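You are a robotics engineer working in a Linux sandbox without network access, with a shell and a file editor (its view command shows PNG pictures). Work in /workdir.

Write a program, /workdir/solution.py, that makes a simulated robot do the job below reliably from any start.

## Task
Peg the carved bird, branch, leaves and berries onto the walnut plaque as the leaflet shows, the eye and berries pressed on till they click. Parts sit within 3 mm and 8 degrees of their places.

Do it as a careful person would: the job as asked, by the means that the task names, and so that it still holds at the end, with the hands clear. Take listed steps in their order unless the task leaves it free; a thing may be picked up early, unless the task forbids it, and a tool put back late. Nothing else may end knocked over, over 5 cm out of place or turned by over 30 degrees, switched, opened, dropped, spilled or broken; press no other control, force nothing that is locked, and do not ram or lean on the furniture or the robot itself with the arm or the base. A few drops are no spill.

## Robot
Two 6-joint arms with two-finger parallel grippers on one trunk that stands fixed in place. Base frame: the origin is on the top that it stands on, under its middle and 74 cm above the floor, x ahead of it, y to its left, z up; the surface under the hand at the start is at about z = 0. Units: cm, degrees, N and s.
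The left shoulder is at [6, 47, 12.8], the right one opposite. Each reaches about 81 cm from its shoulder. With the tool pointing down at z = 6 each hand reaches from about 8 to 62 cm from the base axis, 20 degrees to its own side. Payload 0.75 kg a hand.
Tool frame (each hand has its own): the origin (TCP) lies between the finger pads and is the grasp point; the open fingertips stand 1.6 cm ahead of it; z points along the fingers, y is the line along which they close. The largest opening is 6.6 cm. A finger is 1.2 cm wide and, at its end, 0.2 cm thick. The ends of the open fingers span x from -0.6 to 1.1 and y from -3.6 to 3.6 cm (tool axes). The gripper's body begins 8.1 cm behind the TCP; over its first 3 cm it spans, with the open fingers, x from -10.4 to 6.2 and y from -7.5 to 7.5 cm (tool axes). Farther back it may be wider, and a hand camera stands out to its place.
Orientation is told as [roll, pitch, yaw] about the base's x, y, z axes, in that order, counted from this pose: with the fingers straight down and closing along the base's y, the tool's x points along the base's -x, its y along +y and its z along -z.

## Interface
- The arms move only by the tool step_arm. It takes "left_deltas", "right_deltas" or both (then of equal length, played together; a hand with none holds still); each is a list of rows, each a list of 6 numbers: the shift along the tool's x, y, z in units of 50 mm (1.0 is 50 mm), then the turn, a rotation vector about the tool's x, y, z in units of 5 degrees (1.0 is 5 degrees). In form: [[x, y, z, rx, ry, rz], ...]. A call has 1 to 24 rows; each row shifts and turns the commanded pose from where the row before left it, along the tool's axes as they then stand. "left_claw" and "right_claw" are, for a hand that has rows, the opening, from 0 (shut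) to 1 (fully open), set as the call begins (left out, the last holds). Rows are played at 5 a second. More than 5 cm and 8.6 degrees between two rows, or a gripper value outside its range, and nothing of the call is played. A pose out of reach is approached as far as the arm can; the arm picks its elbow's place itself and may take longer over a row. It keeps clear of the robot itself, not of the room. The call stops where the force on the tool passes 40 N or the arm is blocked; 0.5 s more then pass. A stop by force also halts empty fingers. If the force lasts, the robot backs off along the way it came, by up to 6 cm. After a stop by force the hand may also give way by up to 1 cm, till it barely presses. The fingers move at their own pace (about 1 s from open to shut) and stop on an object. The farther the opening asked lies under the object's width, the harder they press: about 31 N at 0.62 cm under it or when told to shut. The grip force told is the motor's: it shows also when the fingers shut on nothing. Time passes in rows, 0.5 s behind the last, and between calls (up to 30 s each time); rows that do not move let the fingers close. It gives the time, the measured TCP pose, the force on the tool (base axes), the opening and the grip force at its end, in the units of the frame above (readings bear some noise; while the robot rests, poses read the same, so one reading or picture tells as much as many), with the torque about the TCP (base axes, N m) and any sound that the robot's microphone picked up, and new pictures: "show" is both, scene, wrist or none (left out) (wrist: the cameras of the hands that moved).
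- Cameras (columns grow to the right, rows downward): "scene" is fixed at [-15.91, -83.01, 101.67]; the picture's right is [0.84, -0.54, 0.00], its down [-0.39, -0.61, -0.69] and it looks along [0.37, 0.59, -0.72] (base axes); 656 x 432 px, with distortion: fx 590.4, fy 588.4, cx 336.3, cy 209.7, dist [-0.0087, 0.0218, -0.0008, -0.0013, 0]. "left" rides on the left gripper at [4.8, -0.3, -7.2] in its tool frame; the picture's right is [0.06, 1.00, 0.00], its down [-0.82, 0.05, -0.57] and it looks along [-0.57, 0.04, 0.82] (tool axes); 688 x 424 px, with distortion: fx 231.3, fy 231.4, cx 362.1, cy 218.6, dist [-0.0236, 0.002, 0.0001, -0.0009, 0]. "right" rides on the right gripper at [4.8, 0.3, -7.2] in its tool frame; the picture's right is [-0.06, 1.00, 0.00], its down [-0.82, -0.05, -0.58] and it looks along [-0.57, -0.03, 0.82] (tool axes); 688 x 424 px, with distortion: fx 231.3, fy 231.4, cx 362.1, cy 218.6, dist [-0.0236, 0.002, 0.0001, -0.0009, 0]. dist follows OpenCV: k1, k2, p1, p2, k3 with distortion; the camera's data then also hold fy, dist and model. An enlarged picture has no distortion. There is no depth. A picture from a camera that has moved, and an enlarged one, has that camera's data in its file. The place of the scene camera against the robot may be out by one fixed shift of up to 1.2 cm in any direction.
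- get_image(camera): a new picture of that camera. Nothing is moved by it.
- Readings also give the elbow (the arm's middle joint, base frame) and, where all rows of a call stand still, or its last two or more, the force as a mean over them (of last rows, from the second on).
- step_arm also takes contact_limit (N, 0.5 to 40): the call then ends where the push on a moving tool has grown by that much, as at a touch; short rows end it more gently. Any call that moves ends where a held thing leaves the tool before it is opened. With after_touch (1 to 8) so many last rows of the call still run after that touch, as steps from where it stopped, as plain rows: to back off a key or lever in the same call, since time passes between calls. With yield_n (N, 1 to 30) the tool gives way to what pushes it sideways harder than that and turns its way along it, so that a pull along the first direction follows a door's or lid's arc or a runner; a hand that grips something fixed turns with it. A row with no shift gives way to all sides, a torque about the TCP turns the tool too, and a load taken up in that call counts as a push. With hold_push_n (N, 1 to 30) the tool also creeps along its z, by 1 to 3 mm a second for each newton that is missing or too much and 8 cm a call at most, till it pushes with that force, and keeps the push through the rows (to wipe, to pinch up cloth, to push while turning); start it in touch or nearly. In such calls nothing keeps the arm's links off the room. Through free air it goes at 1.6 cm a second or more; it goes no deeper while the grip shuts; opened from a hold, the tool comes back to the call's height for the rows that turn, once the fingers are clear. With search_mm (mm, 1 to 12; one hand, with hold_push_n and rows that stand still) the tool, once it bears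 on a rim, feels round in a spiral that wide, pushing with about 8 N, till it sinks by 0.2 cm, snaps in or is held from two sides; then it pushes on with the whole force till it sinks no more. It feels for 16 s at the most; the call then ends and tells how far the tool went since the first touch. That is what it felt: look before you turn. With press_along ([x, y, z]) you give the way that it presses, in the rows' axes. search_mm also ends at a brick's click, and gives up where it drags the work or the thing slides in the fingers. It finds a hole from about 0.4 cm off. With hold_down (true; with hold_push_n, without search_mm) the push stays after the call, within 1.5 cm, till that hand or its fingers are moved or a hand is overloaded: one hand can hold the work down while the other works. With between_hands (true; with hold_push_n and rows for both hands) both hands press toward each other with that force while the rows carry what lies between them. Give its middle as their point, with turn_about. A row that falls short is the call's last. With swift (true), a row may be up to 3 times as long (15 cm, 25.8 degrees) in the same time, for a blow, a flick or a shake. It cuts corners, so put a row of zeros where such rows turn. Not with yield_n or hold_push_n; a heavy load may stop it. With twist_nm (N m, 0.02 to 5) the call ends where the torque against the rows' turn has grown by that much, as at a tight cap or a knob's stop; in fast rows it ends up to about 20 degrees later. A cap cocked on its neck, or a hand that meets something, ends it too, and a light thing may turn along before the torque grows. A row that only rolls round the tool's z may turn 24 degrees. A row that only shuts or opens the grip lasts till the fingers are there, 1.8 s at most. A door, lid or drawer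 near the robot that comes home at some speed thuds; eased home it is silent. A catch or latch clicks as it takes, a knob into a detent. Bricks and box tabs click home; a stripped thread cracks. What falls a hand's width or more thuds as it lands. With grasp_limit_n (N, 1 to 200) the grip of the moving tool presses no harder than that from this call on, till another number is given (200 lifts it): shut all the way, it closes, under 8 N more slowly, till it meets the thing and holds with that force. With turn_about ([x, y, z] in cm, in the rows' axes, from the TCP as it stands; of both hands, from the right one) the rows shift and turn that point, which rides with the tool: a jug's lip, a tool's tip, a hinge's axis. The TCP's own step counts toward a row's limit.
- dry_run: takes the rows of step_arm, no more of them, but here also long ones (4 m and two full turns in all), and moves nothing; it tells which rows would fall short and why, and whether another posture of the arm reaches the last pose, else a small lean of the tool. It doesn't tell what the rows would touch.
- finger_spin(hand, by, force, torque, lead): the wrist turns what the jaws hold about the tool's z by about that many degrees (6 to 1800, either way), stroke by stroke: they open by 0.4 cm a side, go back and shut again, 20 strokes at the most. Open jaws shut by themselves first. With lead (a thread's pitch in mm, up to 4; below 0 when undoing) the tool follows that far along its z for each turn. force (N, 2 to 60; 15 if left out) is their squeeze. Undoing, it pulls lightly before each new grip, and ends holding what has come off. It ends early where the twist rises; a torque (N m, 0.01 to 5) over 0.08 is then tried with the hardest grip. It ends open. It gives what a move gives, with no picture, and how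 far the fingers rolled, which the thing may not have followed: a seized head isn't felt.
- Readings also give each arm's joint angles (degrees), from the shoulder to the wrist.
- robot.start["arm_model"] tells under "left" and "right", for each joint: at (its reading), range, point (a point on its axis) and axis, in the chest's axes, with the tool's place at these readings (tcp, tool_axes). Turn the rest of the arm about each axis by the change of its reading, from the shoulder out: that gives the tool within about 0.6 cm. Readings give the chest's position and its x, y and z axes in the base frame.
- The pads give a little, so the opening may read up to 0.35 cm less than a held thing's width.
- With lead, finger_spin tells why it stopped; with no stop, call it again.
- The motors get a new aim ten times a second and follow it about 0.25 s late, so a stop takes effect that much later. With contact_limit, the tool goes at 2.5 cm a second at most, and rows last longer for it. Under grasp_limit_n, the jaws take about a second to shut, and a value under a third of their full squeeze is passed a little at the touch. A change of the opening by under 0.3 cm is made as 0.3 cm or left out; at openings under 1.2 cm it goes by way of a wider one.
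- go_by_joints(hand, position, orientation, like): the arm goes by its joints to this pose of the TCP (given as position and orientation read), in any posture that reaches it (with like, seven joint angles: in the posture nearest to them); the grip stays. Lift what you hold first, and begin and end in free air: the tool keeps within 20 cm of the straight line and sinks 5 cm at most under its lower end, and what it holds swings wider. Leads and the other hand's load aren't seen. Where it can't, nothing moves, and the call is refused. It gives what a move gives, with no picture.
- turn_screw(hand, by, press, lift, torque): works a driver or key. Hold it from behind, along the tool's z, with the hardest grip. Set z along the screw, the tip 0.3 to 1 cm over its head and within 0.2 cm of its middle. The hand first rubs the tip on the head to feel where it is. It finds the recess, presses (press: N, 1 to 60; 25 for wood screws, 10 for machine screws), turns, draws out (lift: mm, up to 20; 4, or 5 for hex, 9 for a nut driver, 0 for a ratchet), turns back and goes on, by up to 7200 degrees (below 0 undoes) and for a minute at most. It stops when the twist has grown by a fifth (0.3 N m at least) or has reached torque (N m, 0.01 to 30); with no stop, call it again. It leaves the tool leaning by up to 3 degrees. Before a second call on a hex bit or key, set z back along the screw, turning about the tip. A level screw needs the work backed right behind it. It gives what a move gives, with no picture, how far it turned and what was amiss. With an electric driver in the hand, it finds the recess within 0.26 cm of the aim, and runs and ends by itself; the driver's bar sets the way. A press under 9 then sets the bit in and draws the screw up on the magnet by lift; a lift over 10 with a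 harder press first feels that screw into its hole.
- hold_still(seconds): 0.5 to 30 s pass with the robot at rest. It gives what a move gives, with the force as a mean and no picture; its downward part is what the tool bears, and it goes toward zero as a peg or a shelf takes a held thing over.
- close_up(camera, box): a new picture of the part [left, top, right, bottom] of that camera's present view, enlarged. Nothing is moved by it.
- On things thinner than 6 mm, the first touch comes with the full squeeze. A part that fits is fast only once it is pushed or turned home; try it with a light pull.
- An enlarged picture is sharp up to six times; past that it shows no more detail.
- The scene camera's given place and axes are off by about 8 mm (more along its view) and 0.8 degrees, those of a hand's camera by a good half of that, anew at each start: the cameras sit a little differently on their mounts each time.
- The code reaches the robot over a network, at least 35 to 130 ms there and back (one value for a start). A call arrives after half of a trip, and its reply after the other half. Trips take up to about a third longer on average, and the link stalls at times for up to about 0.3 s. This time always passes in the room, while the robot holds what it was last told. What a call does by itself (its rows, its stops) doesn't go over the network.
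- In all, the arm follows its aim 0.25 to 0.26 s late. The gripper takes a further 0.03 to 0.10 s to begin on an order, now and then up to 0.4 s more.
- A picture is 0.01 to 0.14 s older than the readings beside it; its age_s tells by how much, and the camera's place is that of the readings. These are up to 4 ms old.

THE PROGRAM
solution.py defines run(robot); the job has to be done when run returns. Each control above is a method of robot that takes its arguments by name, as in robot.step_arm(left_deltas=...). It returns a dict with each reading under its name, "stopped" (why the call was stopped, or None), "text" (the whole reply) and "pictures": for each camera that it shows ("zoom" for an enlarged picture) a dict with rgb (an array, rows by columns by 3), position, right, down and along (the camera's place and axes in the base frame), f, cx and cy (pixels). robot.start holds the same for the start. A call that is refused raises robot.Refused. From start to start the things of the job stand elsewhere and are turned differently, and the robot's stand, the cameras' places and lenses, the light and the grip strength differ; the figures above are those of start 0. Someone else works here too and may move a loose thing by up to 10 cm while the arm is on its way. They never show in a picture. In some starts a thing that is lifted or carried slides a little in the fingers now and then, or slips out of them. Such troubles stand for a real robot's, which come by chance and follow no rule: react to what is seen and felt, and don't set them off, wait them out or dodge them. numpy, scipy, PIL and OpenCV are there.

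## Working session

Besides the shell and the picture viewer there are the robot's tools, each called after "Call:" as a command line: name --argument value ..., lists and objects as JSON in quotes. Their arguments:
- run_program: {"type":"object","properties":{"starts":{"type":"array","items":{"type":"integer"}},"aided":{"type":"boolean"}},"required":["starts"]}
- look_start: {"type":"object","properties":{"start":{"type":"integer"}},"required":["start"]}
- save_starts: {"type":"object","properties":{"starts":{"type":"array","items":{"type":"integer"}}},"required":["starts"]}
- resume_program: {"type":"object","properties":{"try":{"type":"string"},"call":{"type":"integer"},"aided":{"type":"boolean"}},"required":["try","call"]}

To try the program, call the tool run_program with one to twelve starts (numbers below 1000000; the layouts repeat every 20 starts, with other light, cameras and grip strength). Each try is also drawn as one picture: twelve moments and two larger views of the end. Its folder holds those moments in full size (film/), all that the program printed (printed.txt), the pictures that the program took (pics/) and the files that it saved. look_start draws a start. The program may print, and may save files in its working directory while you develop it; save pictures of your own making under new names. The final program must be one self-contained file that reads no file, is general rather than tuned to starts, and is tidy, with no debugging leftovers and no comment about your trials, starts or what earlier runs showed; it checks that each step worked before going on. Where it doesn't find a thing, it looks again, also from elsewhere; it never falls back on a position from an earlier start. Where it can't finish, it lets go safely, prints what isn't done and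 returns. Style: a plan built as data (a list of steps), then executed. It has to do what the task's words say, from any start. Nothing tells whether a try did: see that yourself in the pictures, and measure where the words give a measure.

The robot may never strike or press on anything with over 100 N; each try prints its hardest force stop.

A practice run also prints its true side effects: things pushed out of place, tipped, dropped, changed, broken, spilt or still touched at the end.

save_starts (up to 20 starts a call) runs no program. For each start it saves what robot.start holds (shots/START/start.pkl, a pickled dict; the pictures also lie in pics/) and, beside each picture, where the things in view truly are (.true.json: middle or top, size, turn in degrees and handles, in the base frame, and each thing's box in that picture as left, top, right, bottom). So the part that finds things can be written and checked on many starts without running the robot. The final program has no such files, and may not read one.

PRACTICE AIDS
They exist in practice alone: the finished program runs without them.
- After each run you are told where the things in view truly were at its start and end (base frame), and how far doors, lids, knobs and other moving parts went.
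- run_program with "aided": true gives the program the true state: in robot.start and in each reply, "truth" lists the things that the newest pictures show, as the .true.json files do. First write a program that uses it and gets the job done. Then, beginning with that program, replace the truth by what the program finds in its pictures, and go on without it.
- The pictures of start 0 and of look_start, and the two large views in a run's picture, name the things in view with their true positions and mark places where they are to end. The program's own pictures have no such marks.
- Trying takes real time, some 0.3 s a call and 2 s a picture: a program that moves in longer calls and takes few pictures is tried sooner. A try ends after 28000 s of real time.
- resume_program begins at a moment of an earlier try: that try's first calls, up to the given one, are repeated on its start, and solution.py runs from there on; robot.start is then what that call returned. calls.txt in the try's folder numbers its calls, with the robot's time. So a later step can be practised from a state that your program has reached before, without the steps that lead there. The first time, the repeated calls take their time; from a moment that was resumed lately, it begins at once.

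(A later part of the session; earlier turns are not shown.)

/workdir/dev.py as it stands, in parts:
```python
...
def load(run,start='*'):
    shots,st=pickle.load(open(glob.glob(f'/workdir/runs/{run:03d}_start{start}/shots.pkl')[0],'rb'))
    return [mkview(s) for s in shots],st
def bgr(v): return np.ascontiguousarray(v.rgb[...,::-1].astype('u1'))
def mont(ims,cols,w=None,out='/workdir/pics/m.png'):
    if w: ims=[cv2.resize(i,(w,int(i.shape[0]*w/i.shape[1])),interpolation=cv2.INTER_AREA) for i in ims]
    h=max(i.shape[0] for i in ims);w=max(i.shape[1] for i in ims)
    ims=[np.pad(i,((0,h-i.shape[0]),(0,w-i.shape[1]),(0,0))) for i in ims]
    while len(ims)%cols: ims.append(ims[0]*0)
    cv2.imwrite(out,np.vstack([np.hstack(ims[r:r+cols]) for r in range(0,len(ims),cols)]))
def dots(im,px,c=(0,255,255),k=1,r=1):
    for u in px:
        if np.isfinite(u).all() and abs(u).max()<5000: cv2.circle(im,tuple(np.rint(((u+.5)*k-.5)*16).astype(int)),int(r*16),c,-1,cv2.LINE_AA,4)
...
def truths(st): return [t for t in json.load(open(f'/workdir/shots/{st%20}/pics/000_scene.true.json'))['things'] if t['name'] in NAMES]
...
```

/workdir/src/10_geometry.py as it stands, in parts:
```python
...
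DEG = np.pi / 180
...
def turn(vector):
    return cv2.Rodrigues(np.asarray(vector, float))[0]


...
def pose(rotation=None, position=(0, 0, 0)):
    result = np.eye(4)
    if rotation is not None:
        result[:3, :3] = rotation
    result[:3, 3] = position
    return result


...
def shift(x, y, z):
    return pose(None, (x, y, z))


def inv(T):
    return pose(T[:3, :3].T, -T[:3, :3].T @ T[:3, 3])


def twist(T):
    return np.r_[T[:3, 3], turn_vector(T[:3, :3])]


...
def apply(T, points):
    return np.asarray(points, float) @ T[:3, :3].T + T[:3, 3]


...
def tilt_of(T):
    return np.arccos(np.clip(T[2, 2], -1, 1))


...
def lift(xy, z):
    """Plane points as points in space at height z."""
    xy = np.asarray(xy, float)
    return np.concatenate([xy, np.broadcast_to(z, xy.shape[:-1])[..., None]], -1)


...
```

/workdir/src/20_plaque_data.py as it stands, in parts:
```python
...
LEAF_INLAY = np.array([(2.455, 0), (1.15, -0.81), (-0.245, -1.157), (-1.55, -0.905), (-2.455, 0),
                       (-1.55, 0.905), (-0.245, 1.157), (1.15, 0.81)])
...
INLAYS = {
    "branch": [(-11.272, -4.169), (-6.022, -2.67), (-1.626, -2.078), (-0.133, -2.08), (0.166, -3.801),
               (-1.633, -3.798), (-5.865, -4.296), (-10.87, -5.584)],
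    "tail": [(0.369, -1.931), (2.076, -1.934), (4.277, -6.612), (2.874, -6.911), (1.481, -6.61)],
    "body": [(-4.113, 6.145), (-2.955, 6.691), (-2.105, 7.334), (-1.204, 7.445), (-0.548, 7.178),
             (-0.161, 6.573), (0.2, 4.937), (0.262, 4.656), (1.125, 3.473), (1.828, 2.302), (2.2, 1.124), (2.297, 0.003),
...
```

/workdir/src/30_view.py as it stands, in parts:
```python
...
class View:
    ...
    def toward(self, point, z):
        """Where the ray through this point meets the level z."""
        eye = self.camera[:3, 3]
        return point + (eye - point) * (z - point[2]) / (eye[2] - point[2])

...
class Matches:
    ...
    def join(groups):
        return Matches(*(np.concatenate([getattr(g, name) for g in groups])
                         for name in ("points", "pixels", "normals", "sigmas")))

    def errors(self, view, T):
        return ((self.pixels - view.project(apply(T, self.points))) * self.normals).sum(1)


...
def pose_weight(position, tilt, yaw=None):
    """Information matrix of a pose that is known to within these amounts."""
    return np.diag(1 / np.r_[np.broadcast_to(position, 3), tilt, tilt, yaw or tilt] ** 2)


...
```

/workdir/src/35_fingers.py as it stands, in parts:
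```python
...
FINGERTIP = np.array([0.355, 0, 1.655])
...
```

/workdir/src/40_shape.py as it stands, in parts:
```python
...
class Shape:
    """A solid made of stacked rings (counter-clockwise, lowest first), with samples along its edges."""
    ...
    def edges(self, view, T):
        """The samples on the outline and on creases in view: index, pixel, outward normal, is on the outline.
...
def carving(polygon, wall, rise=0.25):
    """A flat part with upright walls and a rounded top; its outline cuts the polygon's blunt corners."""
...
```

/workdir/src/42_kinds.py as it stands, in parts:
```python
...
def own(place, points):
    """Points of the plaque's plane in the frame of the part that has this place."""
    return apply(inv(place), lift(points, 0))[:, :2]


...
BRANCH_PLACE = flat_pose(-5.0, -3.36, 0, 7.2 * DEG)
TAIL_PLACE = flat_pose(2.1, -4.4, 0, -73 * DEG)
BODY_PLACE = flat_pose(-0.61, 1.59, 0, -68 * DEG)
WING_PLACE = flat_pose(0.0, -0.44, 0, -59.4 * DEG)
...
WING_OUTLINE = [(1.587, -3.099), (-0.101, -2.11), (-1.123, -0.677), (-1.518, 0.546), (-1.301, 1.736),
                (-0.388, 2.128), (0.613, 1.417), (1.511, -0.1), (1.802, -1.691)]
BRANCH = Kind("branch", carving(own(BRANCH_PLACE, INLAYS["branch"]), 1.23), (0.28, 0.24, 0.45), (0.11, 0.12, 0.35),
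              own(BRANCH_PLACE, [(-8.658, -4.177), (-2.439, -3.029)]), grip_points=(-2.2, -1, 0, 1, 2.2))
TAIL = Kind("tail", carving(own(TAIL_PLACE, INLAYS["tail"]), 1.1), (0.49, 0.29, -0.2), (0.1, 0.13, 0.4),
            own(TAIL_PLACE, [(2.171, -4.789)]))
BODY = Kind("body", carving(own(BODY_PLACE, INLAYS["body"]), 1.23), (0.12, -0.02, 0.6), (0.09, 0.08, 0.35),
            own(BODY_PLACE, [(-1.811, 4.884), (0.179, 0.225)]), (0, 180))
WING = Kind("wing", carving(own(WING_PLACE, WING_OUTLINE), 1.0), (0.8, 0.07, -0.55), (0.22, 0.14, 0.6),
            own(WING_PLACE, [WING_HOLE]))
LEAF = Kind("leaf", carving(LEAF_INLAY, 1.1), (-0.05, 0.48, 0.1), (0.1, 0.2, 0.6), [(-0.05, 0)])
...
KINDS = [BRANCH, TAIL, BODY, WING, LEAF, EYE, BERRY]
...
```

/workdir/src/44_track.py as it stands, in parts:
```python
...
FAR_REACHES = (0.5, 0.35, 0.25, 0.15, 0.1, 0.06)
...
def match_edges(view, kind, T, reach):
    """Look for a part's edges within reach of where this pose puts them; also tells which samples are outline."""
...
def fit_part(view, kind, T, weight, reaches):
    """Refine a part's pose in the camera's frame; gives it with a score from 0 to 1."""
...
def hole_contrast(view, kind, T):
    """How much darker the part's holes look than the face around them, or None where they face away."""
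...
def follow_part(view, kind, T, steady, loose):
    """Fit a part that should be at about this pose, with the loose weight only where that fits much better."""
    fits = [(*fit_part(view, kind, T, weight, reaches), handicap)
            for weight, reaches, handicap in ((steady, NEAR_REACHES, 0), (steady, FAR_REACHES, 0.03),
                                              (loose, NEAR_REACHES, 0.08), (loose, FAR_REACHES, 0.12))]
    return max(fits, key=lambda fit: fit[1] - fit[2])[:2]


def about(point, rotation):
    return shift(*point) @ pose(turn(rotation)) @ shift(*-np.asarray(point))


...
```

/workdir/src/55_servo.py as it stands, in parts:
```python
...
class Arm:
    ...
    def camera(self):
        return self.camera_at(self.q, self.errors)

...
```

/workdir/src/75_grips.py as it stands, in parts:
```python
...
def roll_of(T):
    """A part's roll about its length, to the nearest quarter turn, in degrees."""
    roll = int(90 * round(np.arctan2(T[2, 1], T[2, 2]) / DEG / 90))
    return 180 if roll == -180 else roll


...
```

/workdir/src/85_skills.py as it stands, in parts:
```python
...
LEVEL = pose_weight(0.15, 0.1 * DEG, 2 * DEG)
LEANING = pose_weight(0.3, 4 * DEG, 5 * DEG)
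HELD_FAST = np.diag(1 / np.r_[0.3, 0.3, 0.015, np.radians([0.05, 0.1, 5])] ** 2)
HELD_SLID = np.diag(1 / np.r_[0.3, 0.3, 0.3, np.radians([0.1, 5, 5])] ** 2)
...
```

View /workdir/pics/m.png

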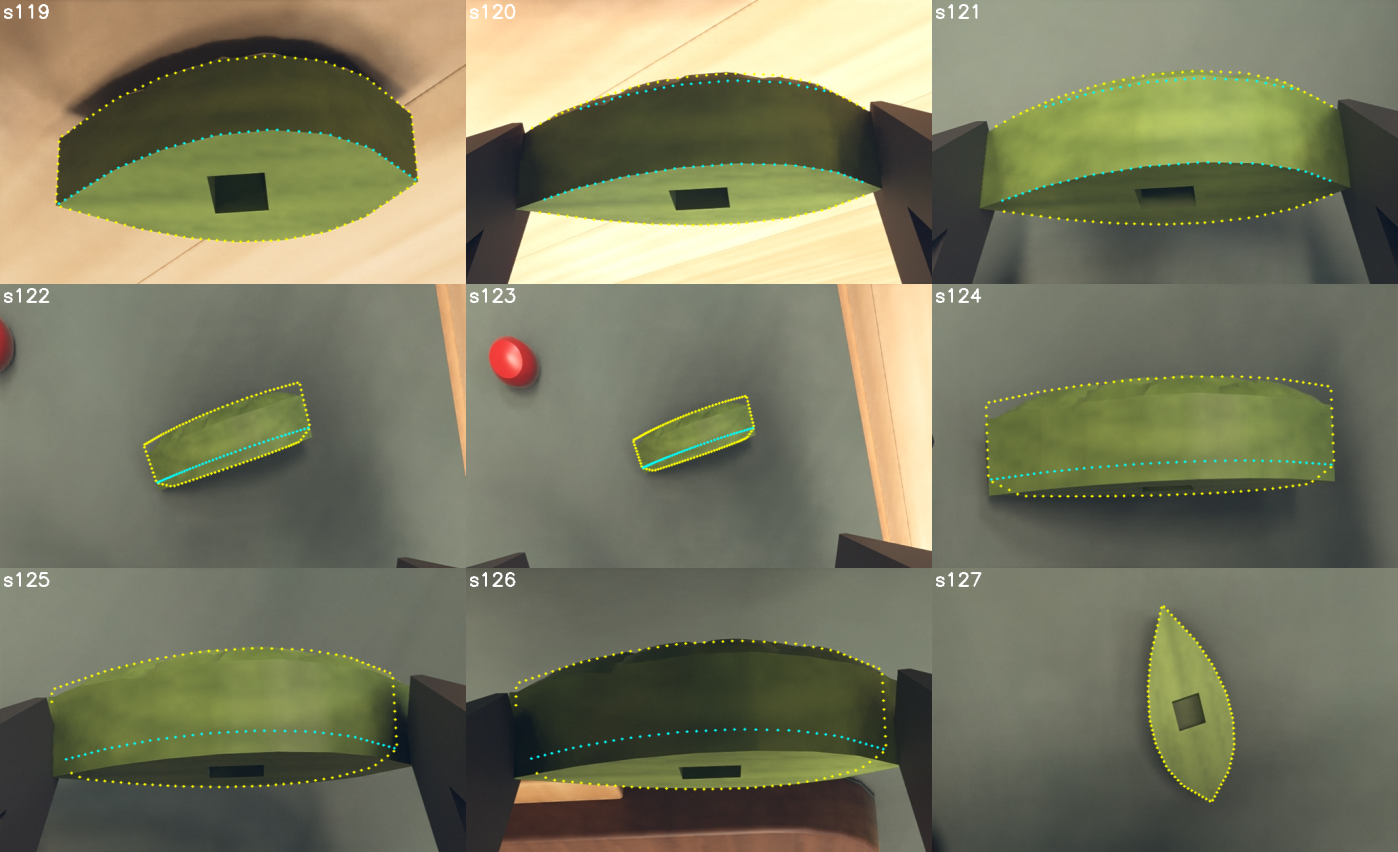

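```bash
cd /workdir && cat > t.py <<'E'
from dev import *
vs,st=load(25,'12')
mont([np.clip((bgr(vs[i])/255.)**.7*300,0,255).astype('u1') for i in(124,133,122,135,136,134)],2)
print(LEAF_INLAY, LEAF.shape.size, TAIL.shape.size)
E
python3 t.py; cat src/20_plaque_data.py | cut -c1-200
```

```text
[[ 2.455  0.   ]
 [ 1.15  -0.81 ]
 [-0.245 -1.157]
 [-1.55  -0.905]
 [-2.455  0.   ]
 [-1.55   0.905]
 [-0.245  1.157]
 [ 1.15   0.81 ]] [4.91  2.188 1.35 ] [5.619 2.673 1.35 ]


# ----------------------------------------------------------------------------------- the plaque
# Plaque frame: origin in the middle of its face, x to the right and y upward as in the leaflet.

PLAQUE_TOP = 3.0
LEAF_INLAY = np.array([(2.455, 0), (1.15, -0.81), (-0.245, -1.157), (-1.55, -0.905), (-2.455, 0),
                       (-1.55, 0.905), (-0.245, 1.157), (1.15, 0.81)])
LEAF_PLACES = [(-8.475, 5.085, 130), (-8.092, 0.048, 160), (6.236, 5.46, 49.8), (9.461, 1.021, 10),
               (9.232, -5.032, -35.1)]
INLAYS = {
    "branch": [(-11.272, -4.169), (-6.022, -2.67), (-1.626, -2.078), (-0.133, -2.08), (0.166, -3.801),
               (-1.633, -3.798), (-5.865, -4.296), (-10.87, -5.584)],
    "tail": [(0.369, -1.931), (2.076, -1.934), (4.277, -6.612), (2.874, -6.911), (1.481, -6.61)],
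    "body": [(-4.113, 6.145), (-2.955, 6.691), (-2.105, 7.334), (-1.204, 7.445), (-0.548, 7.178),
             (-0.161, 6.573), (0.2, 4.937), (0.262, 4.656), (1.125, 3.473), (1.828, 2.302), (2.2, 1.124), (2.297, 0.003),
             (2.228, -1.198), (2.008, -1.662), (1.185, -1.446), (0.393, -1.517), (-0.674, -1.713),
             (-1.596, -1.111), (-2.551, -0.224), (-2.963, 0.642), (-3.348, 1.614), (-3.581, 3.026),
             (-3.546, 4.22), (-3.376, 5.304)],
    **{f"leaf {i + 1}": apply(flat_pose(x, y, 0, yaw * DEG), lift(LEAF_INLAY, 0))[:, :2]
       for i, (x, y, yaw) in enumerate(LEAF_PLACES)},
}
TWIGS = [[(-6.902, 3.175), (-5.828, 1.218), (-5.748, -0.746), (-5.238, -2.363)],
         [(-4.45, -4.217), (-5.043, -6.179)],
         [(4.701, 3.595), (4.397, 2.004), (4.701, -0.41), (5.399, -2.201), (7.235, -3.633)],
         [(2.779, -1.205), (7.022, 0.607)]]
```

View /workdir/pics/m.png

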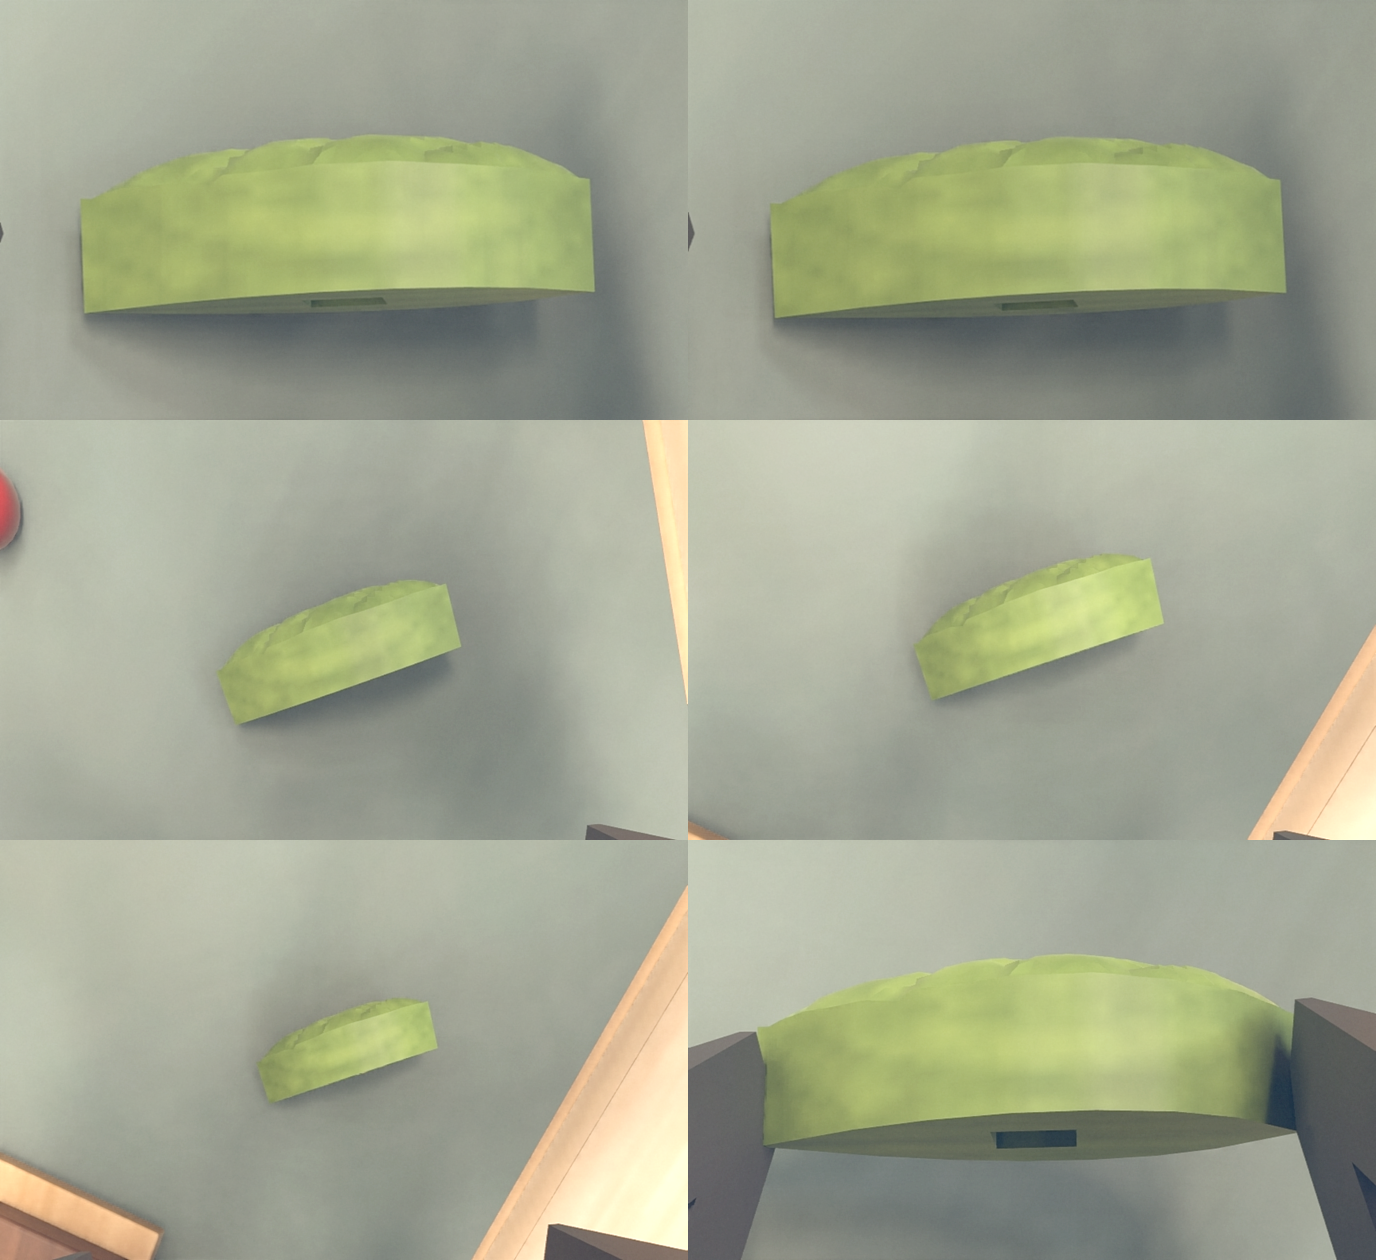

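```bash
cd /workdir && cat > t.py <<'E'
from dev import *
from dataclasses import replace
vs,st=load(25,'12')
def dome(polygon,wall,rise,more):
    r=carving(polygon,wall,rise).rings;c=r[2].mean(0)
    rings=list(r)+[lift(c[:2]+(r[2][:,:2]-c[:2])*s,wall+z) for s,z in more]
    sh=Shape(np.array(rings),True);sh.sharp&=(sh.points[:,2]<wall+.001);return sh
K=replace(LEAF,shape=dome(LEAF_INLAY,1.1,.18,[(.6,.34),(.15,.41)]))
ims=[]
for i in(124,133,122,123,135,134):
    v=vs[i];T0=v.s['fits'][-1][1];best=None
    for ax in([0,0,0],[np.pi,0,0],[0,np.pi,0],[0,0,np.pi]):
        G=T0@about([0,0,.7],ax);T,sc=fit_part(v,K,G,pose_weight(.3,4*DEG,10*DEG),FAR_REACHES);print(i,ax,round(sc,2),np.round(apply(v.camera@T,K.shape.middle),2),round(tilt_of(v.camera@T)/DEG),hole_contrast(v,K,T))
        if best is None or sc>best[0]: best=sc,T
    T=best[1];im=np.clip((bgr(v)/255.)**.7*300,0,255).astype('u1');ix,u,n,o=K.shape.edges(v,T);dots(im,u[o],(0,0,255),r=1);dots(im,u[~o],(255,0,0),r=1);ims.append(im)
    m,o=match_edges(v,K,T,.12);e=m.errors(v,T)*np.linalg.norm(T[:3,3])/v.f*10
    top=(m.points[:,2]>1.15)&np.isfinite(m.sigmas)
    print('   ',[ (round(x,1),round(float(np.median(e[top&(abs(m.points[:,0]-x)<.25)])),2)) for x in np.arange(-2,2.1,.5) if (top&(abs(m.points[:,0]-x)<.25)).any()])
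mont(ims,2)
E
python3 t.py
```

```text
124 [0, 0, 0] 0.25 [ 27.67 -21.79   2.29] 93 None
124 [3.141592653589793, 0, 0] 0.73 [ 27.79 -21.86   2.67] 89 None
124 [0, 3.141592653589793, 0] 0.63 [ 27.8  -21.86   2.7 ] 90 None
124 [0, 0, 3.141592653589793] 0.25 [ 27.66 -21.79   2.31] 93 None
    [(np.float64(-2.0), -0.47), (np.float64(-1.5), -0.03), (np.float64(-1.0), -0.03), (np.float64(-0.5), 0.02), (np.float64(0.0), 0.08), (np.float64(0.5), 0.09), (np.float64(1.0), 0.32), (np.float64(1.5), 0.59), (np.float64(2.0), -0.12)]
133 [0, 0, 0] 0.24 [ 27.72 -21.68   2.28] 93 None
133 [3.141592653589793, 0, 0] 0.73 [ 27.85 -21.76   2.67] 90 None
133 [0, 3.141592653589793, 0] 0.62 [ 27.86 -21.76   2.7 ] 90 None
133 [0, 0, 3.141592653589793] 0.26 [ 27.72 -21.69   2.32] 93 None
    [(np.float64(-2.0), -0.47), (np.float64(-1.5), -0.03), (np.float64(-1.0), -0.04), (np.float64(-0.5), 0.02), (np.float64(0.0), 0.08), (np.float64(0.5), 0.08), (np.float64(1.0), 0.32), (np.float64(1.5), 0.6), (np.float64(2.0), -0.11)]
122 [0, 0, 0] 0.27 [ 27.64 -21.84   2.1 ] 90 None
122 [3.141592653589793, 0, 0] 0.72 [ 27.66 -21.91   2.61] 90 None
122 [0, 3.141592653589793, 0] 0.71 [ 27.66 -21.91   2.53] 90 None
122 [0, 0, 3.141592653589793] 0.25 [ 27.65 -21.85   2.27] 90 None
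    [(np.float64(-2.0), -0.38), (np.float64(-1.5), -0.14), (np.float64(-1.0), 0.09), (np.float64(-0.5), -0.1), (np.float64(0.0), -0.21), (np.float64(0.5), 0.08), (np.float64(1.0), 0.13), (np.float64(1.5), 0.47), (np.float64(2.0), -0.28)]
123 [0, 0, 0] 0.36 [ 27.66 -21.82   2.1 ] 89 None
123 [3.141592653589793, 0, 0] 0.83 [ 27.68 -21.89   2.58] 90 None
123 [0, 3.141592653589793, 0] 0.79 [ 27.67 -21.89   2.53] 90 None
123 [0, 0, 3.141592653589793] 0.33 [ 27.67 -21.83   2.22] 90 None
    [(np.float64(-2.0), -0.29), (np.float64(-1.5), -0.06), (np.float64(-1.0), 0.19), (np.float64(-0.5), -0.09), (np.float64(0.0), -0.19), (np.float64(0.5), 0.07), (np.float64(1.0), 0.17), (np.float64(1.5), 0.44), (np.float64(2.0), -0.31)]
135 [0, 0, 0] 0.72 [ 27.2  -20.96   2.67] 89 None
135 [3.141592653589793, 0, 0] 0.19 [ 27.17 -20.93   2.63] 95 None
135 [0, 3.141592653589793, 0] 0.2 [ 27.17 -20.92   2.79] 94 None
135 [0, 0, 3.141592653589793] 0.63 [ 27.2  -20.96   2.66] 90 None
    [(np.float64(-2.0), -0.51), (np.float64(-1.5), -0.16), (np.float64(-1.0), 0.06), (np.float64(-0.5), -0.14), (np.float64(0.0), -0.29), (np.float64(0.5), 0.1), (np.float64(1.0), 0.13), (np.float64(1.5), 0.4), (np.float64(2.0), -0.38)]
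134 [0, 0, 0] 0.3 [ 27.76 -21.91   3.99] 91 None
134 [3.141592653589793, 0, 0] 0.55 [ 28.06 -21.98   4.58] 88 None
134 [0, 3.141592653589793, 0] 0.49 [ 27.99 -21.99   4.55] 89 None
134 [0, 0, 3.141592653589793] 0.24 [ 27.45 -22.07   3.61] 87 None
    [(np.float64(-2.0), 0.0), (np.float64(-1.5), -0.15), (np.float64(-1.0), 0.14), (np.float64(-0.5), -0.11), (np.float64(0.0), -0.01), (np.float64(0.5), 0.07), (np.float64(1.0), 0.3), (np.float64(1.5), 0.03), (np.float64(2.0), -0.24)]
```

View /workdir/pics/m.png

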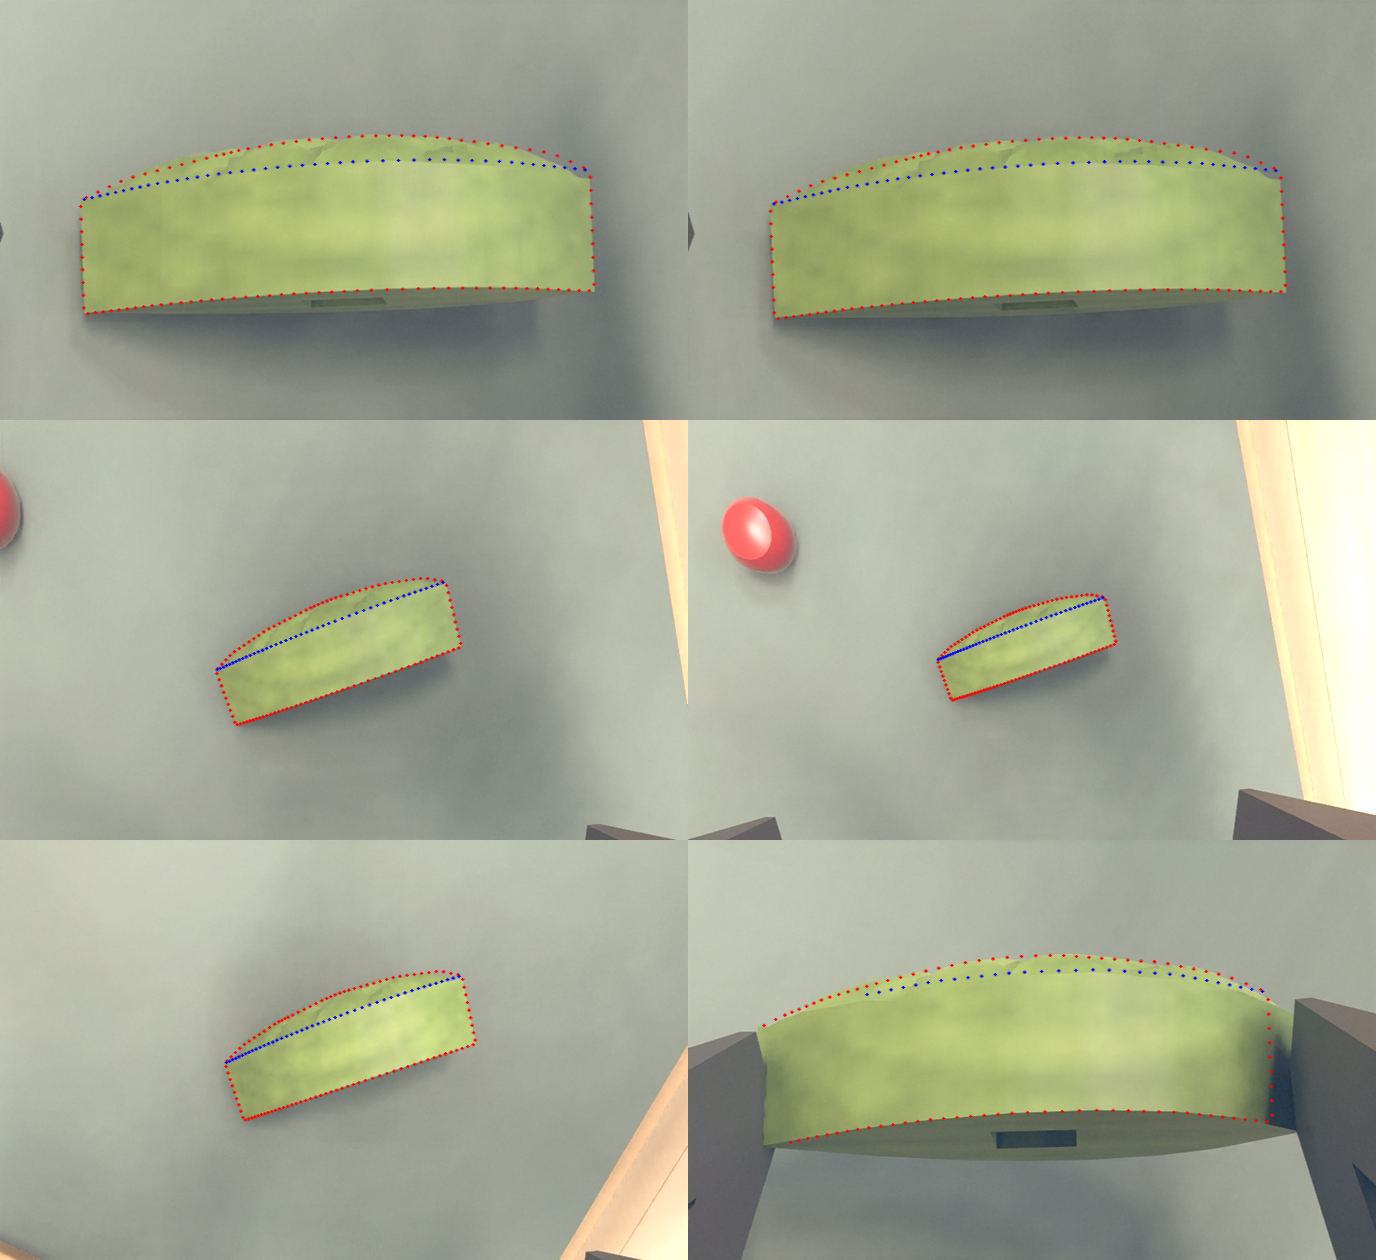

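```bash
cd /workdir && cat > t.py <<'E'
from dev import *
for st in (12,16,0,9):
    for t in truths(st):
        if t['name'] in('carved leaf','carved tail'): print(st,{k:v for k,v in t.items() if k not in('box',)})
for k,PL in((TAIL,TAIL_PLACE),(WING,WING_PLACE),(BODY,BODY_PLACE),(BRANCH,BRANCH_PLACE)): print(k.name,np.ptp(apply(PL,k.shape.corners),axis=0))
E
python3 t.py | cut -c1-260; grep -i "leaf" runs/025_start12/printed.txt | grep -i "inspect" | cut -c1-120
```

```text
12 {'name': 'carved tail', 'centre': [30.7, 31.8, 2.0], 'size': [3.9, 5.0, 1.5], 'yaw': -15.0, 'tilt': 0, 'foot_top_z': [1.2, 2.7]}
12 {'name': 'carved leaf', 'centre': [18.8, -9.3, 0.8], 'size': [4.9, 2.3, 1.5], 'yaw': -85.0, 'tilt': 0, 'foot_top_z': [0.0, 1.5]}
12 {'name': 'carved leaf', 'centre': [24.7, -29.5, 2.0], 'size': [4.9, 2.3, 1.5], 'yaw': -98.0, 'tilt': 0, 'foot_top_z': [1.2, 2.7]}
12 {'name': 'carved leaf', 'centre': [15.8, -24.2, 0.8], 'size': [4.9, 2.3, 1.5], 'yaw': 50.0, 'tilt': 180, 'foot_top_z': [0.0, 1.5]}
12 {'name': 'carved leaf', 'centre': [23.7, -17.3, 2.0], 'size': [4.9, 2.3, 1.5], 'yaw': -121.0, 'tilt': 0, 'foot_top_z': [1.2, 2.7]}
12 {'name': 'carved leaf', 'centre': [32.8, -20.8, 2.0], 'size': [4.9, 2.3, 1.5], 'yaw': 28.0, 'tilt': 0, 'foot_top_z': [1.2, 2.7]}
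16 {'name': 'carved tail', 'centre': [24.9, 29.8, 2.0], 'size': [3.9, 5.0, 1.5], 'yaw': -179.0, 'tilt': 0, 'foot_top_z': [1.2, 2.7]}
16 {'name': 'carved leaf', 'centre': [25.9, -28.2, 2.0], 'size': [4.9, 2.3, 1.5], 'yaw': -174.0, 'tilt': 0, 'foot_top_z': [1.2, 2.7]}
16 {'name': 'carved leaf', 'centre': [17.2, -32.6, 0.8], 'size': [4.9, 2.3, 1.5], 'yaw': -91.0, 'tilt': 0, 'foot_top_z': [0.0, 1.5]}
16 {'name': 'carved leaf', 'centre': [17.4, -8.8, 1.1], 'size': [4.9, 2.3, 1.5], 'yaw': 130.0, 'tilt': 90, 'foot_top_z': [-0.7, 2.8]}
16 {'name': 'carved leaf', 'centre': [18.4, -21.4, 1.2], 'size': [4.9, 2.3, 1.5], 'yaw': 90.0, 'tilt': 90, 'foot_top_z': [-0.4, 2.8]}
16 {'name': 'carved leaf', 'centre': [38.2, -17.4, 2.0], 'size': [4.9, 2.3, 1.5], 'yaw': 87.0, 'tilt': 0, 'foot_top_z': [1.2, 2.7]}
0 {'name': 'carved tail', 'centre': [31.7, 39.2, 0.8], 'size': [3.9, 5.0, 1.5], 'yaw': -74.0, 'tilt': 180, 'foot_top_z': [0.0, 1.5]}
0 {'name': 'carved leaf', 'centre': [21.0, -18.8, 2.0], 'size': [4.9, 2.3, 1.5], 'yaw': 28.0, 'tilt': 0, 'foot_top_z': [1.2, 2.7]}
0 {'name': 'carved leaf', 'centre': [30.7, -22.9, 2.0], 'size': [4.9, 2.3, 1.5], 'yaw': 92.0, 'tilt': 0, 'foot_top_z': [1.2, 2.7]}
0 {'name': 'carved leaf', 'centre': [17.5, -32.5, 0.8], 'size': [4.9, 2.3, 1.5], 'yaw': -14.0, 'tilt': 0, 'foot_top_z': [0.0, 1.5]}
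0 {'name': 'carved leaf', 'centre': [31.2, -29.5, 2.0], 'size': [4.9, 2.3, 1.5], 'yaw': -70.0, 'tilt': 0, 'foot_top_z': [1.2, 2.7]}
0 {'name': 'carved leaf', 'centre': [49.3, -13.2, 2.0], 'size': [4.9, 2.3, 1.5], 'yaw': 136.0, 'tilt': 0, 'foot_top_z': [1.2, 2.7]}
9 {'name': 'carved tail', 'centre': [17.7, 31.6, 0.8], 'size': [3.9, 5.0, 1.5], 'yaw': 27.0, 'tilt': 180, 'foot_top_z': [0.0, 1.5]}
9 {'name': 'carved leaf', 'centre': [18.0, -4.8, 1.4], 'size': [4.9, 2.3, 1.5], 'yaw': 33.0, 'tilt': 40, 'foot_top_z': [-0.3, 3.1]}
9 {'name': 'carved leaf', 'centre': [15.4, -15.7, 0.8], 'size': [4.9, 2.3, 1.5], 'yaw': -125.0, 'tilt': 0, 'foot_top_z': [0.0, 1.5]}
9 {'name': 'carved leaf', 'centre': [24.9, -30.4, 2.0], 'size': [4.9, 2.3, 1.5], 'yaw': -84.0, 'tilt': 0, 'foot_top_z': [1.2, 2.7]}
9 {'name': 'carved leaf', 'centre': [24.7, -17.4, 2.0], 'size': [4.9, 2.3, 1.5], 'yaw': -130.0, 'tilt': 0, 'foot_top_z': [1.2, 2.7]}
9 {'name': 'carved leaf', 'centre': [39.7, -17.7, 2.0], 'size': [4.9, 2.3, 1.5], 'yaw': -117.0, 'tilt': 0, 'foot_top_z': [1.2, 2.7]}
tail [3.908 4.905 1.35 ]
wing [3.212 5.129 1.25 ]
body [6.393 9.081 1.48 ]
branch [11.438  3.506  1.48 ]
[423 s85 438s] inspect 1.0 leaf at [ 33.1 -20.5   1.9] yaw 29 tilt 0
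[485 s94 498s] inspect 1.0 leaf at [ 23.9 -17.1   2. ] yaw -121 tilt 0
[511 s98 533s] inspect 0.99 leaf at [ 27.5 -21.2   2. ] yaw 0 tilt 0
[557 s107 579s] inspect 1.0 leaf at [ 25.  -29.3   1.9] yaw -98 tilt 0
[614 s118 631s] inspect 1.2 leaf at [ 16.  -24.    0.8] yaw 50 tilt 180
[645 s122 669s] inspect 0.56 leaf at [ 27.7 -21.8   2.7] yaw -0 tilt 87
[647 s123 671s] inspect 0.61 leaf at [ 27.7 -21.8   2.6] yaw -0 tilt 86
[676 s127 709s] inspect 1.2 leaf at [ 27.3 -21.7   2.1] yaw -2 tilt 180
[705 s131 743s] inspect 0.58 leaf at [ 27.7 -21.7   2.7] yaw 0 tilt 86
[707 s132 746s] inspect 0.6 leaf at [ 27.7 -21.8   2.6] yaw -0 tilt 86
[737 s135 778s] inspect 0.57 leaf at [ 27.2 -20.9   3.2] yaw 43 tilt 90
[739 s136 780s] inspect 0.47 leaf at [ 27.1 -20.9   2.9] yaw -137 tilt 89
[743 s138 785s] inspect 0.56 leaf at [ 27.1 -20.9   3.2] yaw 43 tilt 90
[745 s139 787s] inspect 0.47 leaf at [ 27.  -21.    2.8] yaw 43 tilt 89
[747 s140 790s] inspect 1.0 leaf at [18.9 -9.1  0.7] yaw -85 tilt 0
[775 s144 830s] inspect 0.85 leaf at [ 27.3 -21.1   4.2] yaw 0 tilt 6
[843 s163 900s] inspect 0.49 leaf at [ 27.1 -20.8   2.7] yaw -137 tilt 90
[845 s164 902s] inspect 0.52 leaf at [ 27.2 -20.8   2.4] yaw 43 tilt 84
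[881 s181 942s] inspect 0.48 leaf at [ 27.1 -20.8   2.8] yaw -136 tilt 90
[883 s182 944s] inspect 0.5 leaf at [ 27.1 -20.8   2.7] yaw -137 tilt 86
[929 s204 998s] inspect 0.48 leaf at [ 27.3 -20.6   2.8] yaw -136 tilt 90
[931 s205 1000s] inspect 0.53 leaf at [ 27.1 -20.8   2.7] yaw -136 tilt 89
```

```bash
cd /workdir && cat > t.py <<'E'
from dev import *
from dataclasses import replace
vs,st=load(25,'12')
def dome(polygon,wall,rise,more):
    r=carving(polygon,wall,rise).rings;c=r[2].mean(0)
    rings=list(r)+[lift(c[:2]+(r[2][:,:2]-c[:2])*s,wall+z) for s,z in more]
    sh=Shape(np.array(rings),True);sh.sharp&=(sh.points[:,2]<wall+.001);return sh
for wall,rise,more in((1.1,.18,[(.6,.34),(.15,.41)]),(1.05,.19,[(.65,.37),(.2,.45)]),(1.07,.17,[(.65,.36),(.2,.43)])):
  K=replace(LEAF,shape=dome(LEAF_INLAY,wall,rise,more));print(wall)
  for i in(124,122,123):
    v=vs[i];T0=v.s['fits'][-1][1];out=[]
    for ax in([np.pi,0,0],[0,np.pi,0]):
      for p in(-14,-11,0,11,14):
        G=v.camera@T0@about([0,0,.7],ax);Y=np.arctan2(G[1,0],G[0,0]);r=roll_of(G)
        R=turn([0,0,Y])@turn([0,p*DEG,0])@turn([r*DEG,0,0]);m=v.toward(apply(G,K.shape.middle),2.33)
        G=inv(v.camera)@pose(R,m)@shift(*-K.shape.middle)
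        T,sc=fit_part(v,K,G,pose_weight(.3,4*DEG,3*DEG),FAR_REACHES);W=v.camera@T
        out.append(f'{sc:.2f} z{apply(W,K.shape.middle)[2]:.2f} p{np.arcsin(W[2,0])/DEG:.0f}')
    print(i,' | '.join(out))
E
python3 t.py
```

```text
1.1
124 0.64 z2.82 p7 | 0.64 z2.79 p7 | 0.57 z2.66 p4 | 0.70 z2.60 p-22 | 0.72 z2.62 p-22 | 0.62 z2.51 p20 | 0.59 z2.45 p18 | 0.50 z2.49 p-1 | 0.49 z2.64 p-4 | 0.44 z2.98 p-9
122 0.67 z2.50 p19 | 0.66 z2.45 p19 | 0.66 z2.42 p-15 | 0.70 z2.53 p-17 | 0.71 z2.55 p-17 | 0.72 z2.46 p16 | 0.73 z2.44 p16 | 0.71 z2.35 p15 | 0.59 z2.23 p-16 | 0.57 z2.25 p-16
123 0.83 z2.47 p18 | 0.83 z2.44 p18 | 0.82 z2.35 p-14 | 0.83 z2.48 p-16 | 0.84 z2.51 p-16 | 0.79 z2.43 p16 | 0.78 z2.39 p15 | 0.78 z2.24 p13 | 0.64 z2.19 p-15 | 0.64 z2.22 p-16
1.05
124 0.55 z2.91 p9 | 0.52 z2.88 p8 | 0.58 z2.49 p1 | 0.64 z2.58 p-21 | 0.68 z2.64 p-23 | 0.60 z2.46 p18 | 0.59 z2.36 p15 | 0.49 z2.38 p2 | 0.45 z2.69 p-5 | 0.45 z2.70 p-6
122 0.65 z2.35 p17 | 0.66 z2.27 p16 | 0.75 z2.49 p-16 | 0.78 z2.59 p-17 | 0.78 z2.61 p-18 | 0.74 z2.57 p17 | 0.75 z2.54 p17 | 0.71 z2.41 p15 | 0.62 z2.26 p-16 | 0.62 z2.28 p-17
123 0.78 z2.41 p18 | 0.77 z2.32 p17 | 0.87 z2.43 p-15 | 0.88 z2.54 p-17 | 0.88 z2.57 p-17 | 0.79 z2.56 p17 | 0.79 z2.51 p16 | 0.42 z2.38 p2 | 0.65 z2.23 p-16 | 0.65 z2.26 p-16
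1.07
124 0.58 z2.86 p8 | 0.57 z2.83 p7 | 0.56 z2.52 p1 | 0.68 z2.58 p-21 | 0.70 z2.61 p-22 | 0.65 z2.47 p19 | 0.63 z2.41 p17 | 0.48 z2.41 p2 | 0.42 z2.69 p-5 | 0.43 z3.04 p-10
122 0.65 z2.38 p18 | 0.67 z2.26 p16 | 0.76 z2.50 p-16 | 0.79 z2.59 p-17 | 0.79 z2.61 p-18 | 0.78 z2.50 p16 | 0.78 z2.48 p16 | 0.76 z2.40 p15 | 0.57 z2.22 p-16 | 0.57 z2.23 p-16
123 0.79 z2.41 p18 | 0.78 z2.32 p17 | 0.86 z2.41 p-15 | 0.88 z2.53 p-16 | 0.88 z2.56 p-17 | 0.81 z2.51 p16 | 0.80 z2.47 p16 | 0.78 z2.33 p14 | 0.63 z2.17 p-15 | 0.63 z2.21 p-16
```

```bash
cd /workdir && cat ev.py && python3 ev.py 25 10 2>&1 | tail -15
```

```text
from dev import *
import re,dev
KN={k.name:k for k in KINDS}
def tracks(run,st):
    vs,_=load(run,st);out=[]
    for l in open(glob.glob(f'runs/{run:03d}_start{st}/printed.txt')[0]):
        m=re.match(r'\[\d+ s(\d+) \d+s\] track (\w+) (\S+) \[(.*)\]mm \[(.*)\]deg',l)
        if m:
            v=vs[int(m[1])];x=np.r_[np.array(m[4].split(),float)/10,np.array(m[5].split(),float)*DEG]
            out.append((int(m[1]),v,KN[m[2]],v.s['fits'][0][1],v.s['fits'][0][1]@inv(from_twist(x)),float(m[3])))
    return vs,out
def tw(T): x=twist(T);return f'{np.round(x[:3]*10,1)} {np.round(x[3:]/DEG,1)}'
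RE=(0.5,0.35,0.25,0.15,0.1,0.06)
if __name__=='__main__':
  vs,tr=tracks(24,10)
  for G in (0,0.22,0.32):
    dev.GRAZING=G;print('G',G)
    first=None
    for i,v,k,fit,prior,sc in tr:
        if i>176: break
        inhand=v.s['opening']<6 and v.tag!='verify'
        if inhand:
            if first is None: first=prior
            R=(inv(v.s['fingers'])@first)[:3,:3];A=np.kron(np.eye(2),R)
            W=A.T@np.diag(1/np.r_[.3,.3,.3,.05*DEG,5*DEG,5*DEG]**2)@A
            T,s=fit_part(v,k,first,W,RE)
            print(f'  {i} {k.name} {s:.2f} {tw(inv(first)@T)}') if k is WING or k is EYE or G==.22 else 0
        else:
            first=None
            if v.tag=='verify':
                T,s=fit_part(v,k,prior,pose_weight(.15,.05*DEG,2*DEG),RE);print(f'{i} VERIFY {k.name} {s:.2f} {tw(inv(prior)@T)}')
  69 wing 0.78 [-0.3 -0.2 -0.6] [ 0.   2.1 -0.9]
  70 wing 0.65 [-0.  -0.1 -1.1] [ 0.   4.1 -0. ]
  72 wing 0.70 [-0.1  0.1 -0.8] [-0.   1.5  0.8]
  74 wing 0.93 [-0.8 -0.  -1.3] [-0.   0.3 -0.2]
  76 wing 0.96 [-0.9 -0.  -1.3] [-0.   0.4 -0.2]
  78 wing 0.94 [-1.6 -0.1 -0.8] [ 0.   4.9 -1.8]
  80 wing 0.96 [-1.6 -0.1 -0.9] [ 0.   5.  -1.8]
  82 wing 0.89 [-1.5 -0.1 -0.7] [ 0.   4.6 -1.8]
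  84 wing 0.76 [-1.   0.  -0.3] [ 0.   5.6 -1.2]
87 VERIFY wing 0.93 [-0.3 -0.3 -0.5] [ 0.   0.  -0.4]
  90 eye 1.00 [-0.6 -0.2  0.6] [-0.2 -0.1 -0.9]
  91 eye 0.86 [ 2.9 -0.2 -5.9] [-0.1 -9.7 -0.9]
155 VERIFY leaf 0.97 [ 0.1 -0.6  0.8] [ 0.  -0.  -0.3]
164 VERIFY leaf 0.88 [-0.9  0.6  0.9] [-0.  -0.  -0.6]
176 VERIFY berry 0.95 [ 0.2 -0.2 -0. ] [ 0.  -0.  -0.5]
```

```bash
cd /workdir && cat > rg.py <<'E'
"""regression: refit stored tracks of some kinds"""
from dev import *
import collections
KN={k.name:k for k in KINDS}
def shots(runs):
    for run,st in runs:
        vs,_=load(run,st)
        for i,v in enumerate(vs):
            if v.s.get('prior') is not None and v.s['fits'] and v.s['fits'][0][0] in KN: yield run,st,i,v
def refit(v,k):
    P=v.s['prior']
    if v.s['opening']<6 and v.tag in('pick','peg','over','down') and np.linalg.norm((inv(v.s['fingers'])@P)[:3,3]-FINGERTIP)<3:
        F=np.kron(np.eye(2),(inv(v.s['fingers'])@P)[:3,:3]);return 'hand',follow_part(v,k,P,F.T@HELD_FAST@F,F.T@HELD_SLID@F)
    return v.tag,follow_part(v,k,P,LEVEL,LEANING)
def table(kinds,S):
    R=collections.defaultdict(list)
    for run,st,i,v in S:
        n=v.s['fits'][0][0]
        if n in kinds and (v.camera@v.s['prior'])[2,2]>.7:
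            tag,(T,sc)=refit(v,kinds[n]);R[n,tag].append(np.r_[sc,twist(inv(v.s['prior'])@T)[:3]*10,twist(inv(v.s['fits'][0][1])@T)[:3]*10])
    for k,r in sorted(R.items()):
        r=np.array(r);print(k,len(r),'score',np.round([r[:,0].mean(),r[:,0].min()],2),'vs prior',np.round(np.median(r[:,1:4],0),2),'rms vs old',np.round(np.sqrt((r[:,4:]**2).mean(0)),2))
E
cat > t.py <<'E'
from rg import *
from dataclasses import replace
S=[s for s in shots([(25,'10'),(25,'9'),(25,'12')]) if s[3].s['fits'][0][0] in('leaf','tail','wing')]
def dome(polygon,wall,rise,more):
    r=carving(polygon,wall,rise).rings;c=r[2].mean(0)
    rings=list(r)+[lift(c[:2]+(r[2][:,:2]-c[:2])*s,wall+z) for s,z in more]
    sh=Shape(np.array(rings),True);sh.sharp&=(sh.points[:,2]<wall+.001);return sh
table(KN,S)
for wall,rise,more in((1.06,.19,[(.65,.37),(.2,.44)]),(1.1,.17,[(.6,.34),(.2,.4)])):
    print(wall)
    table({'leaf':replace(LEAF,shape=dome(LEAF_INLAY,wall,rise,more)),'tail':replace(TAIL,shape=dome(own(TAIL_PLACE,INLAYS['tail']),wall,rise,more)),
     'wing':replace(WING,shape=dome(own(WING_PLACE,WING_OUTLINE),wall-.1,rise,more))},S)
E
time python3 t.py
```

```text
('leaf', 'hand') 51 score [0.84 0.18] vs prior [-0.01  0.    0.02] rms vs old [0. 0. 0.]
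('leaf', 'over') 17 score [0.93 0.86] vs prior [-0.02  0.07  0.15] rms vs old [0.01 0.05 0.02]
('leaf', 'verify') 14 score [0.89 0.72] vs prior [-0.17  0.02  0.64] rms vs old [0. 0. 0.]
('tail', 'hand') 11 score [0.83 0.64] vs prior [-0.    0.   -0.15] rms vs old [0. 0. 0.]
('tail', 'over') 4 score [0.94 0.93] vs prior [0.32 0.19 0.12] rms vs old [0. 0. 0.]
('tail', 'press') 3 score [0.67 0.61] vs prior [0.14 0.3  0.77] rms vs old [0. 0. 0.]
('tail', 'verify') 5 score [0.77 0.59] vs prior [ 1.43 -0.35  2.98] rms vs old [0. 0. 0.]
('wing', 'hand') 11 score [0.87 0.67] vs prior [-0.02 -0.   -0.11] rms vs old [0. 0. 0.]
('wing', 'over') 3 score [0.93 0.89] vs prior [ 0.11 -0.27  0.32] rms vs old [0. 0. 0.]
('wing', 'verify') 3 score [0.95 0.93] vs prior [-0.55  0.34 -0.61] rms vs old [0. 0. 0.]
1.06
('leaf', 'hand') 51 score [0.84 0.17] vs prior [-0.01 -0.    0.24] rms vs old [0.18 0.06 0.32]
('leaf', 'over') 17 score [0.93 0.85] vs prior [-0.07  0.07  0.59] rms vs old [0.1  0.07 0.47]
('leaf', 'verify') 14 score [0.89 0.72] vs prior [-0.25  0.02  1.13] rms vs old [0.12 0.01 0.44]
('tail', 'hand') 11 score [0.79 0.55] vs prior [-0.06  0.    0.09] rms vs old [0.13 0.02 0.44]
('tail', 'over') 4 score [0.94 0.93] vs prior [0.32 0.19 0.52] rms vs old [0.  0.  0.4]
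('tail', 'press') 3 score [0.72 0.61] vs prior [0.18 0.3  1.44] rms vs old [0.26 0.07 0.7 ]
('tail', 'verify') 5 score [0.8  0.68] vs prior [ 0.3  -0.08  2.07] rms vs old [1.22 0.35 1.45]
('wing', 'hand') 11 score [0.9  0.73] vs prior [-0.16 -0.01 -0.01] rms vs old [0.3  0.05 0.47]
('wing', 'over') 3 score [0.93 0.89] vs prior [ 0.11 -0.27  0.71] rms vs old [0.  0.  0.4]
('wing', 'verify') 3 score [0.95 0.93] vs prior [-0.55  0.34 -0.22] rms vs old [0.  0.  0.4]
1.1
('leaf', 'hand') 51 score [0.84 0.26] vs prior [-0.01 -0.    0.02] rms vs old [0.35 0.13 0.18]
('leaf', 'over') 17 score [0.93 0.86] vs prior [-0.02  0.07  0.15] rms vs old [0.01 0.05 0.02]
('leaf', 'verify') 14 score [0.89 0.72] vs prior [-0.17  0.02  0.64] rms vs old [0. 0. 0.]
('tail', 'hand') 11 score [0.83 0.64] vs prior [-0.    0.   -0.15] rms vs old [0. 0. 0.]
('tail', 'over') 4 score [0.94 0.93] vs prior [0.32 0.19 0.12] rms vs old [0. 0. 0.]
('tail', 'press') 3 score [0.67 0.61] vs prior [0.14 0.3  0.77] rms vs old [0. 0. 0.]
('tail', 'verify') 5 score [0.77 0.59] vs prior [ 1.43 -0.35  2.98] rms vs old [0. 0. 0.]
('wing', 'hand') 11 score [0.87 0.67] vs prior [-0.02 -0.   -0.11] rms vs old [0. 0. 0.]
('wing', 'over') 3 score [0.93 0.89] vs prior [ 0.11 -0.27  0.32] rms vs old [0. 0. 0.]
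('wing', 'verify') 3 score [0.95 0.93] vs prior [-0.55  0.34 -0.61] rms vs old [0. 0. 0.]
real	0m23.457s
user	0m20.423s
sys	0m3.188s
```

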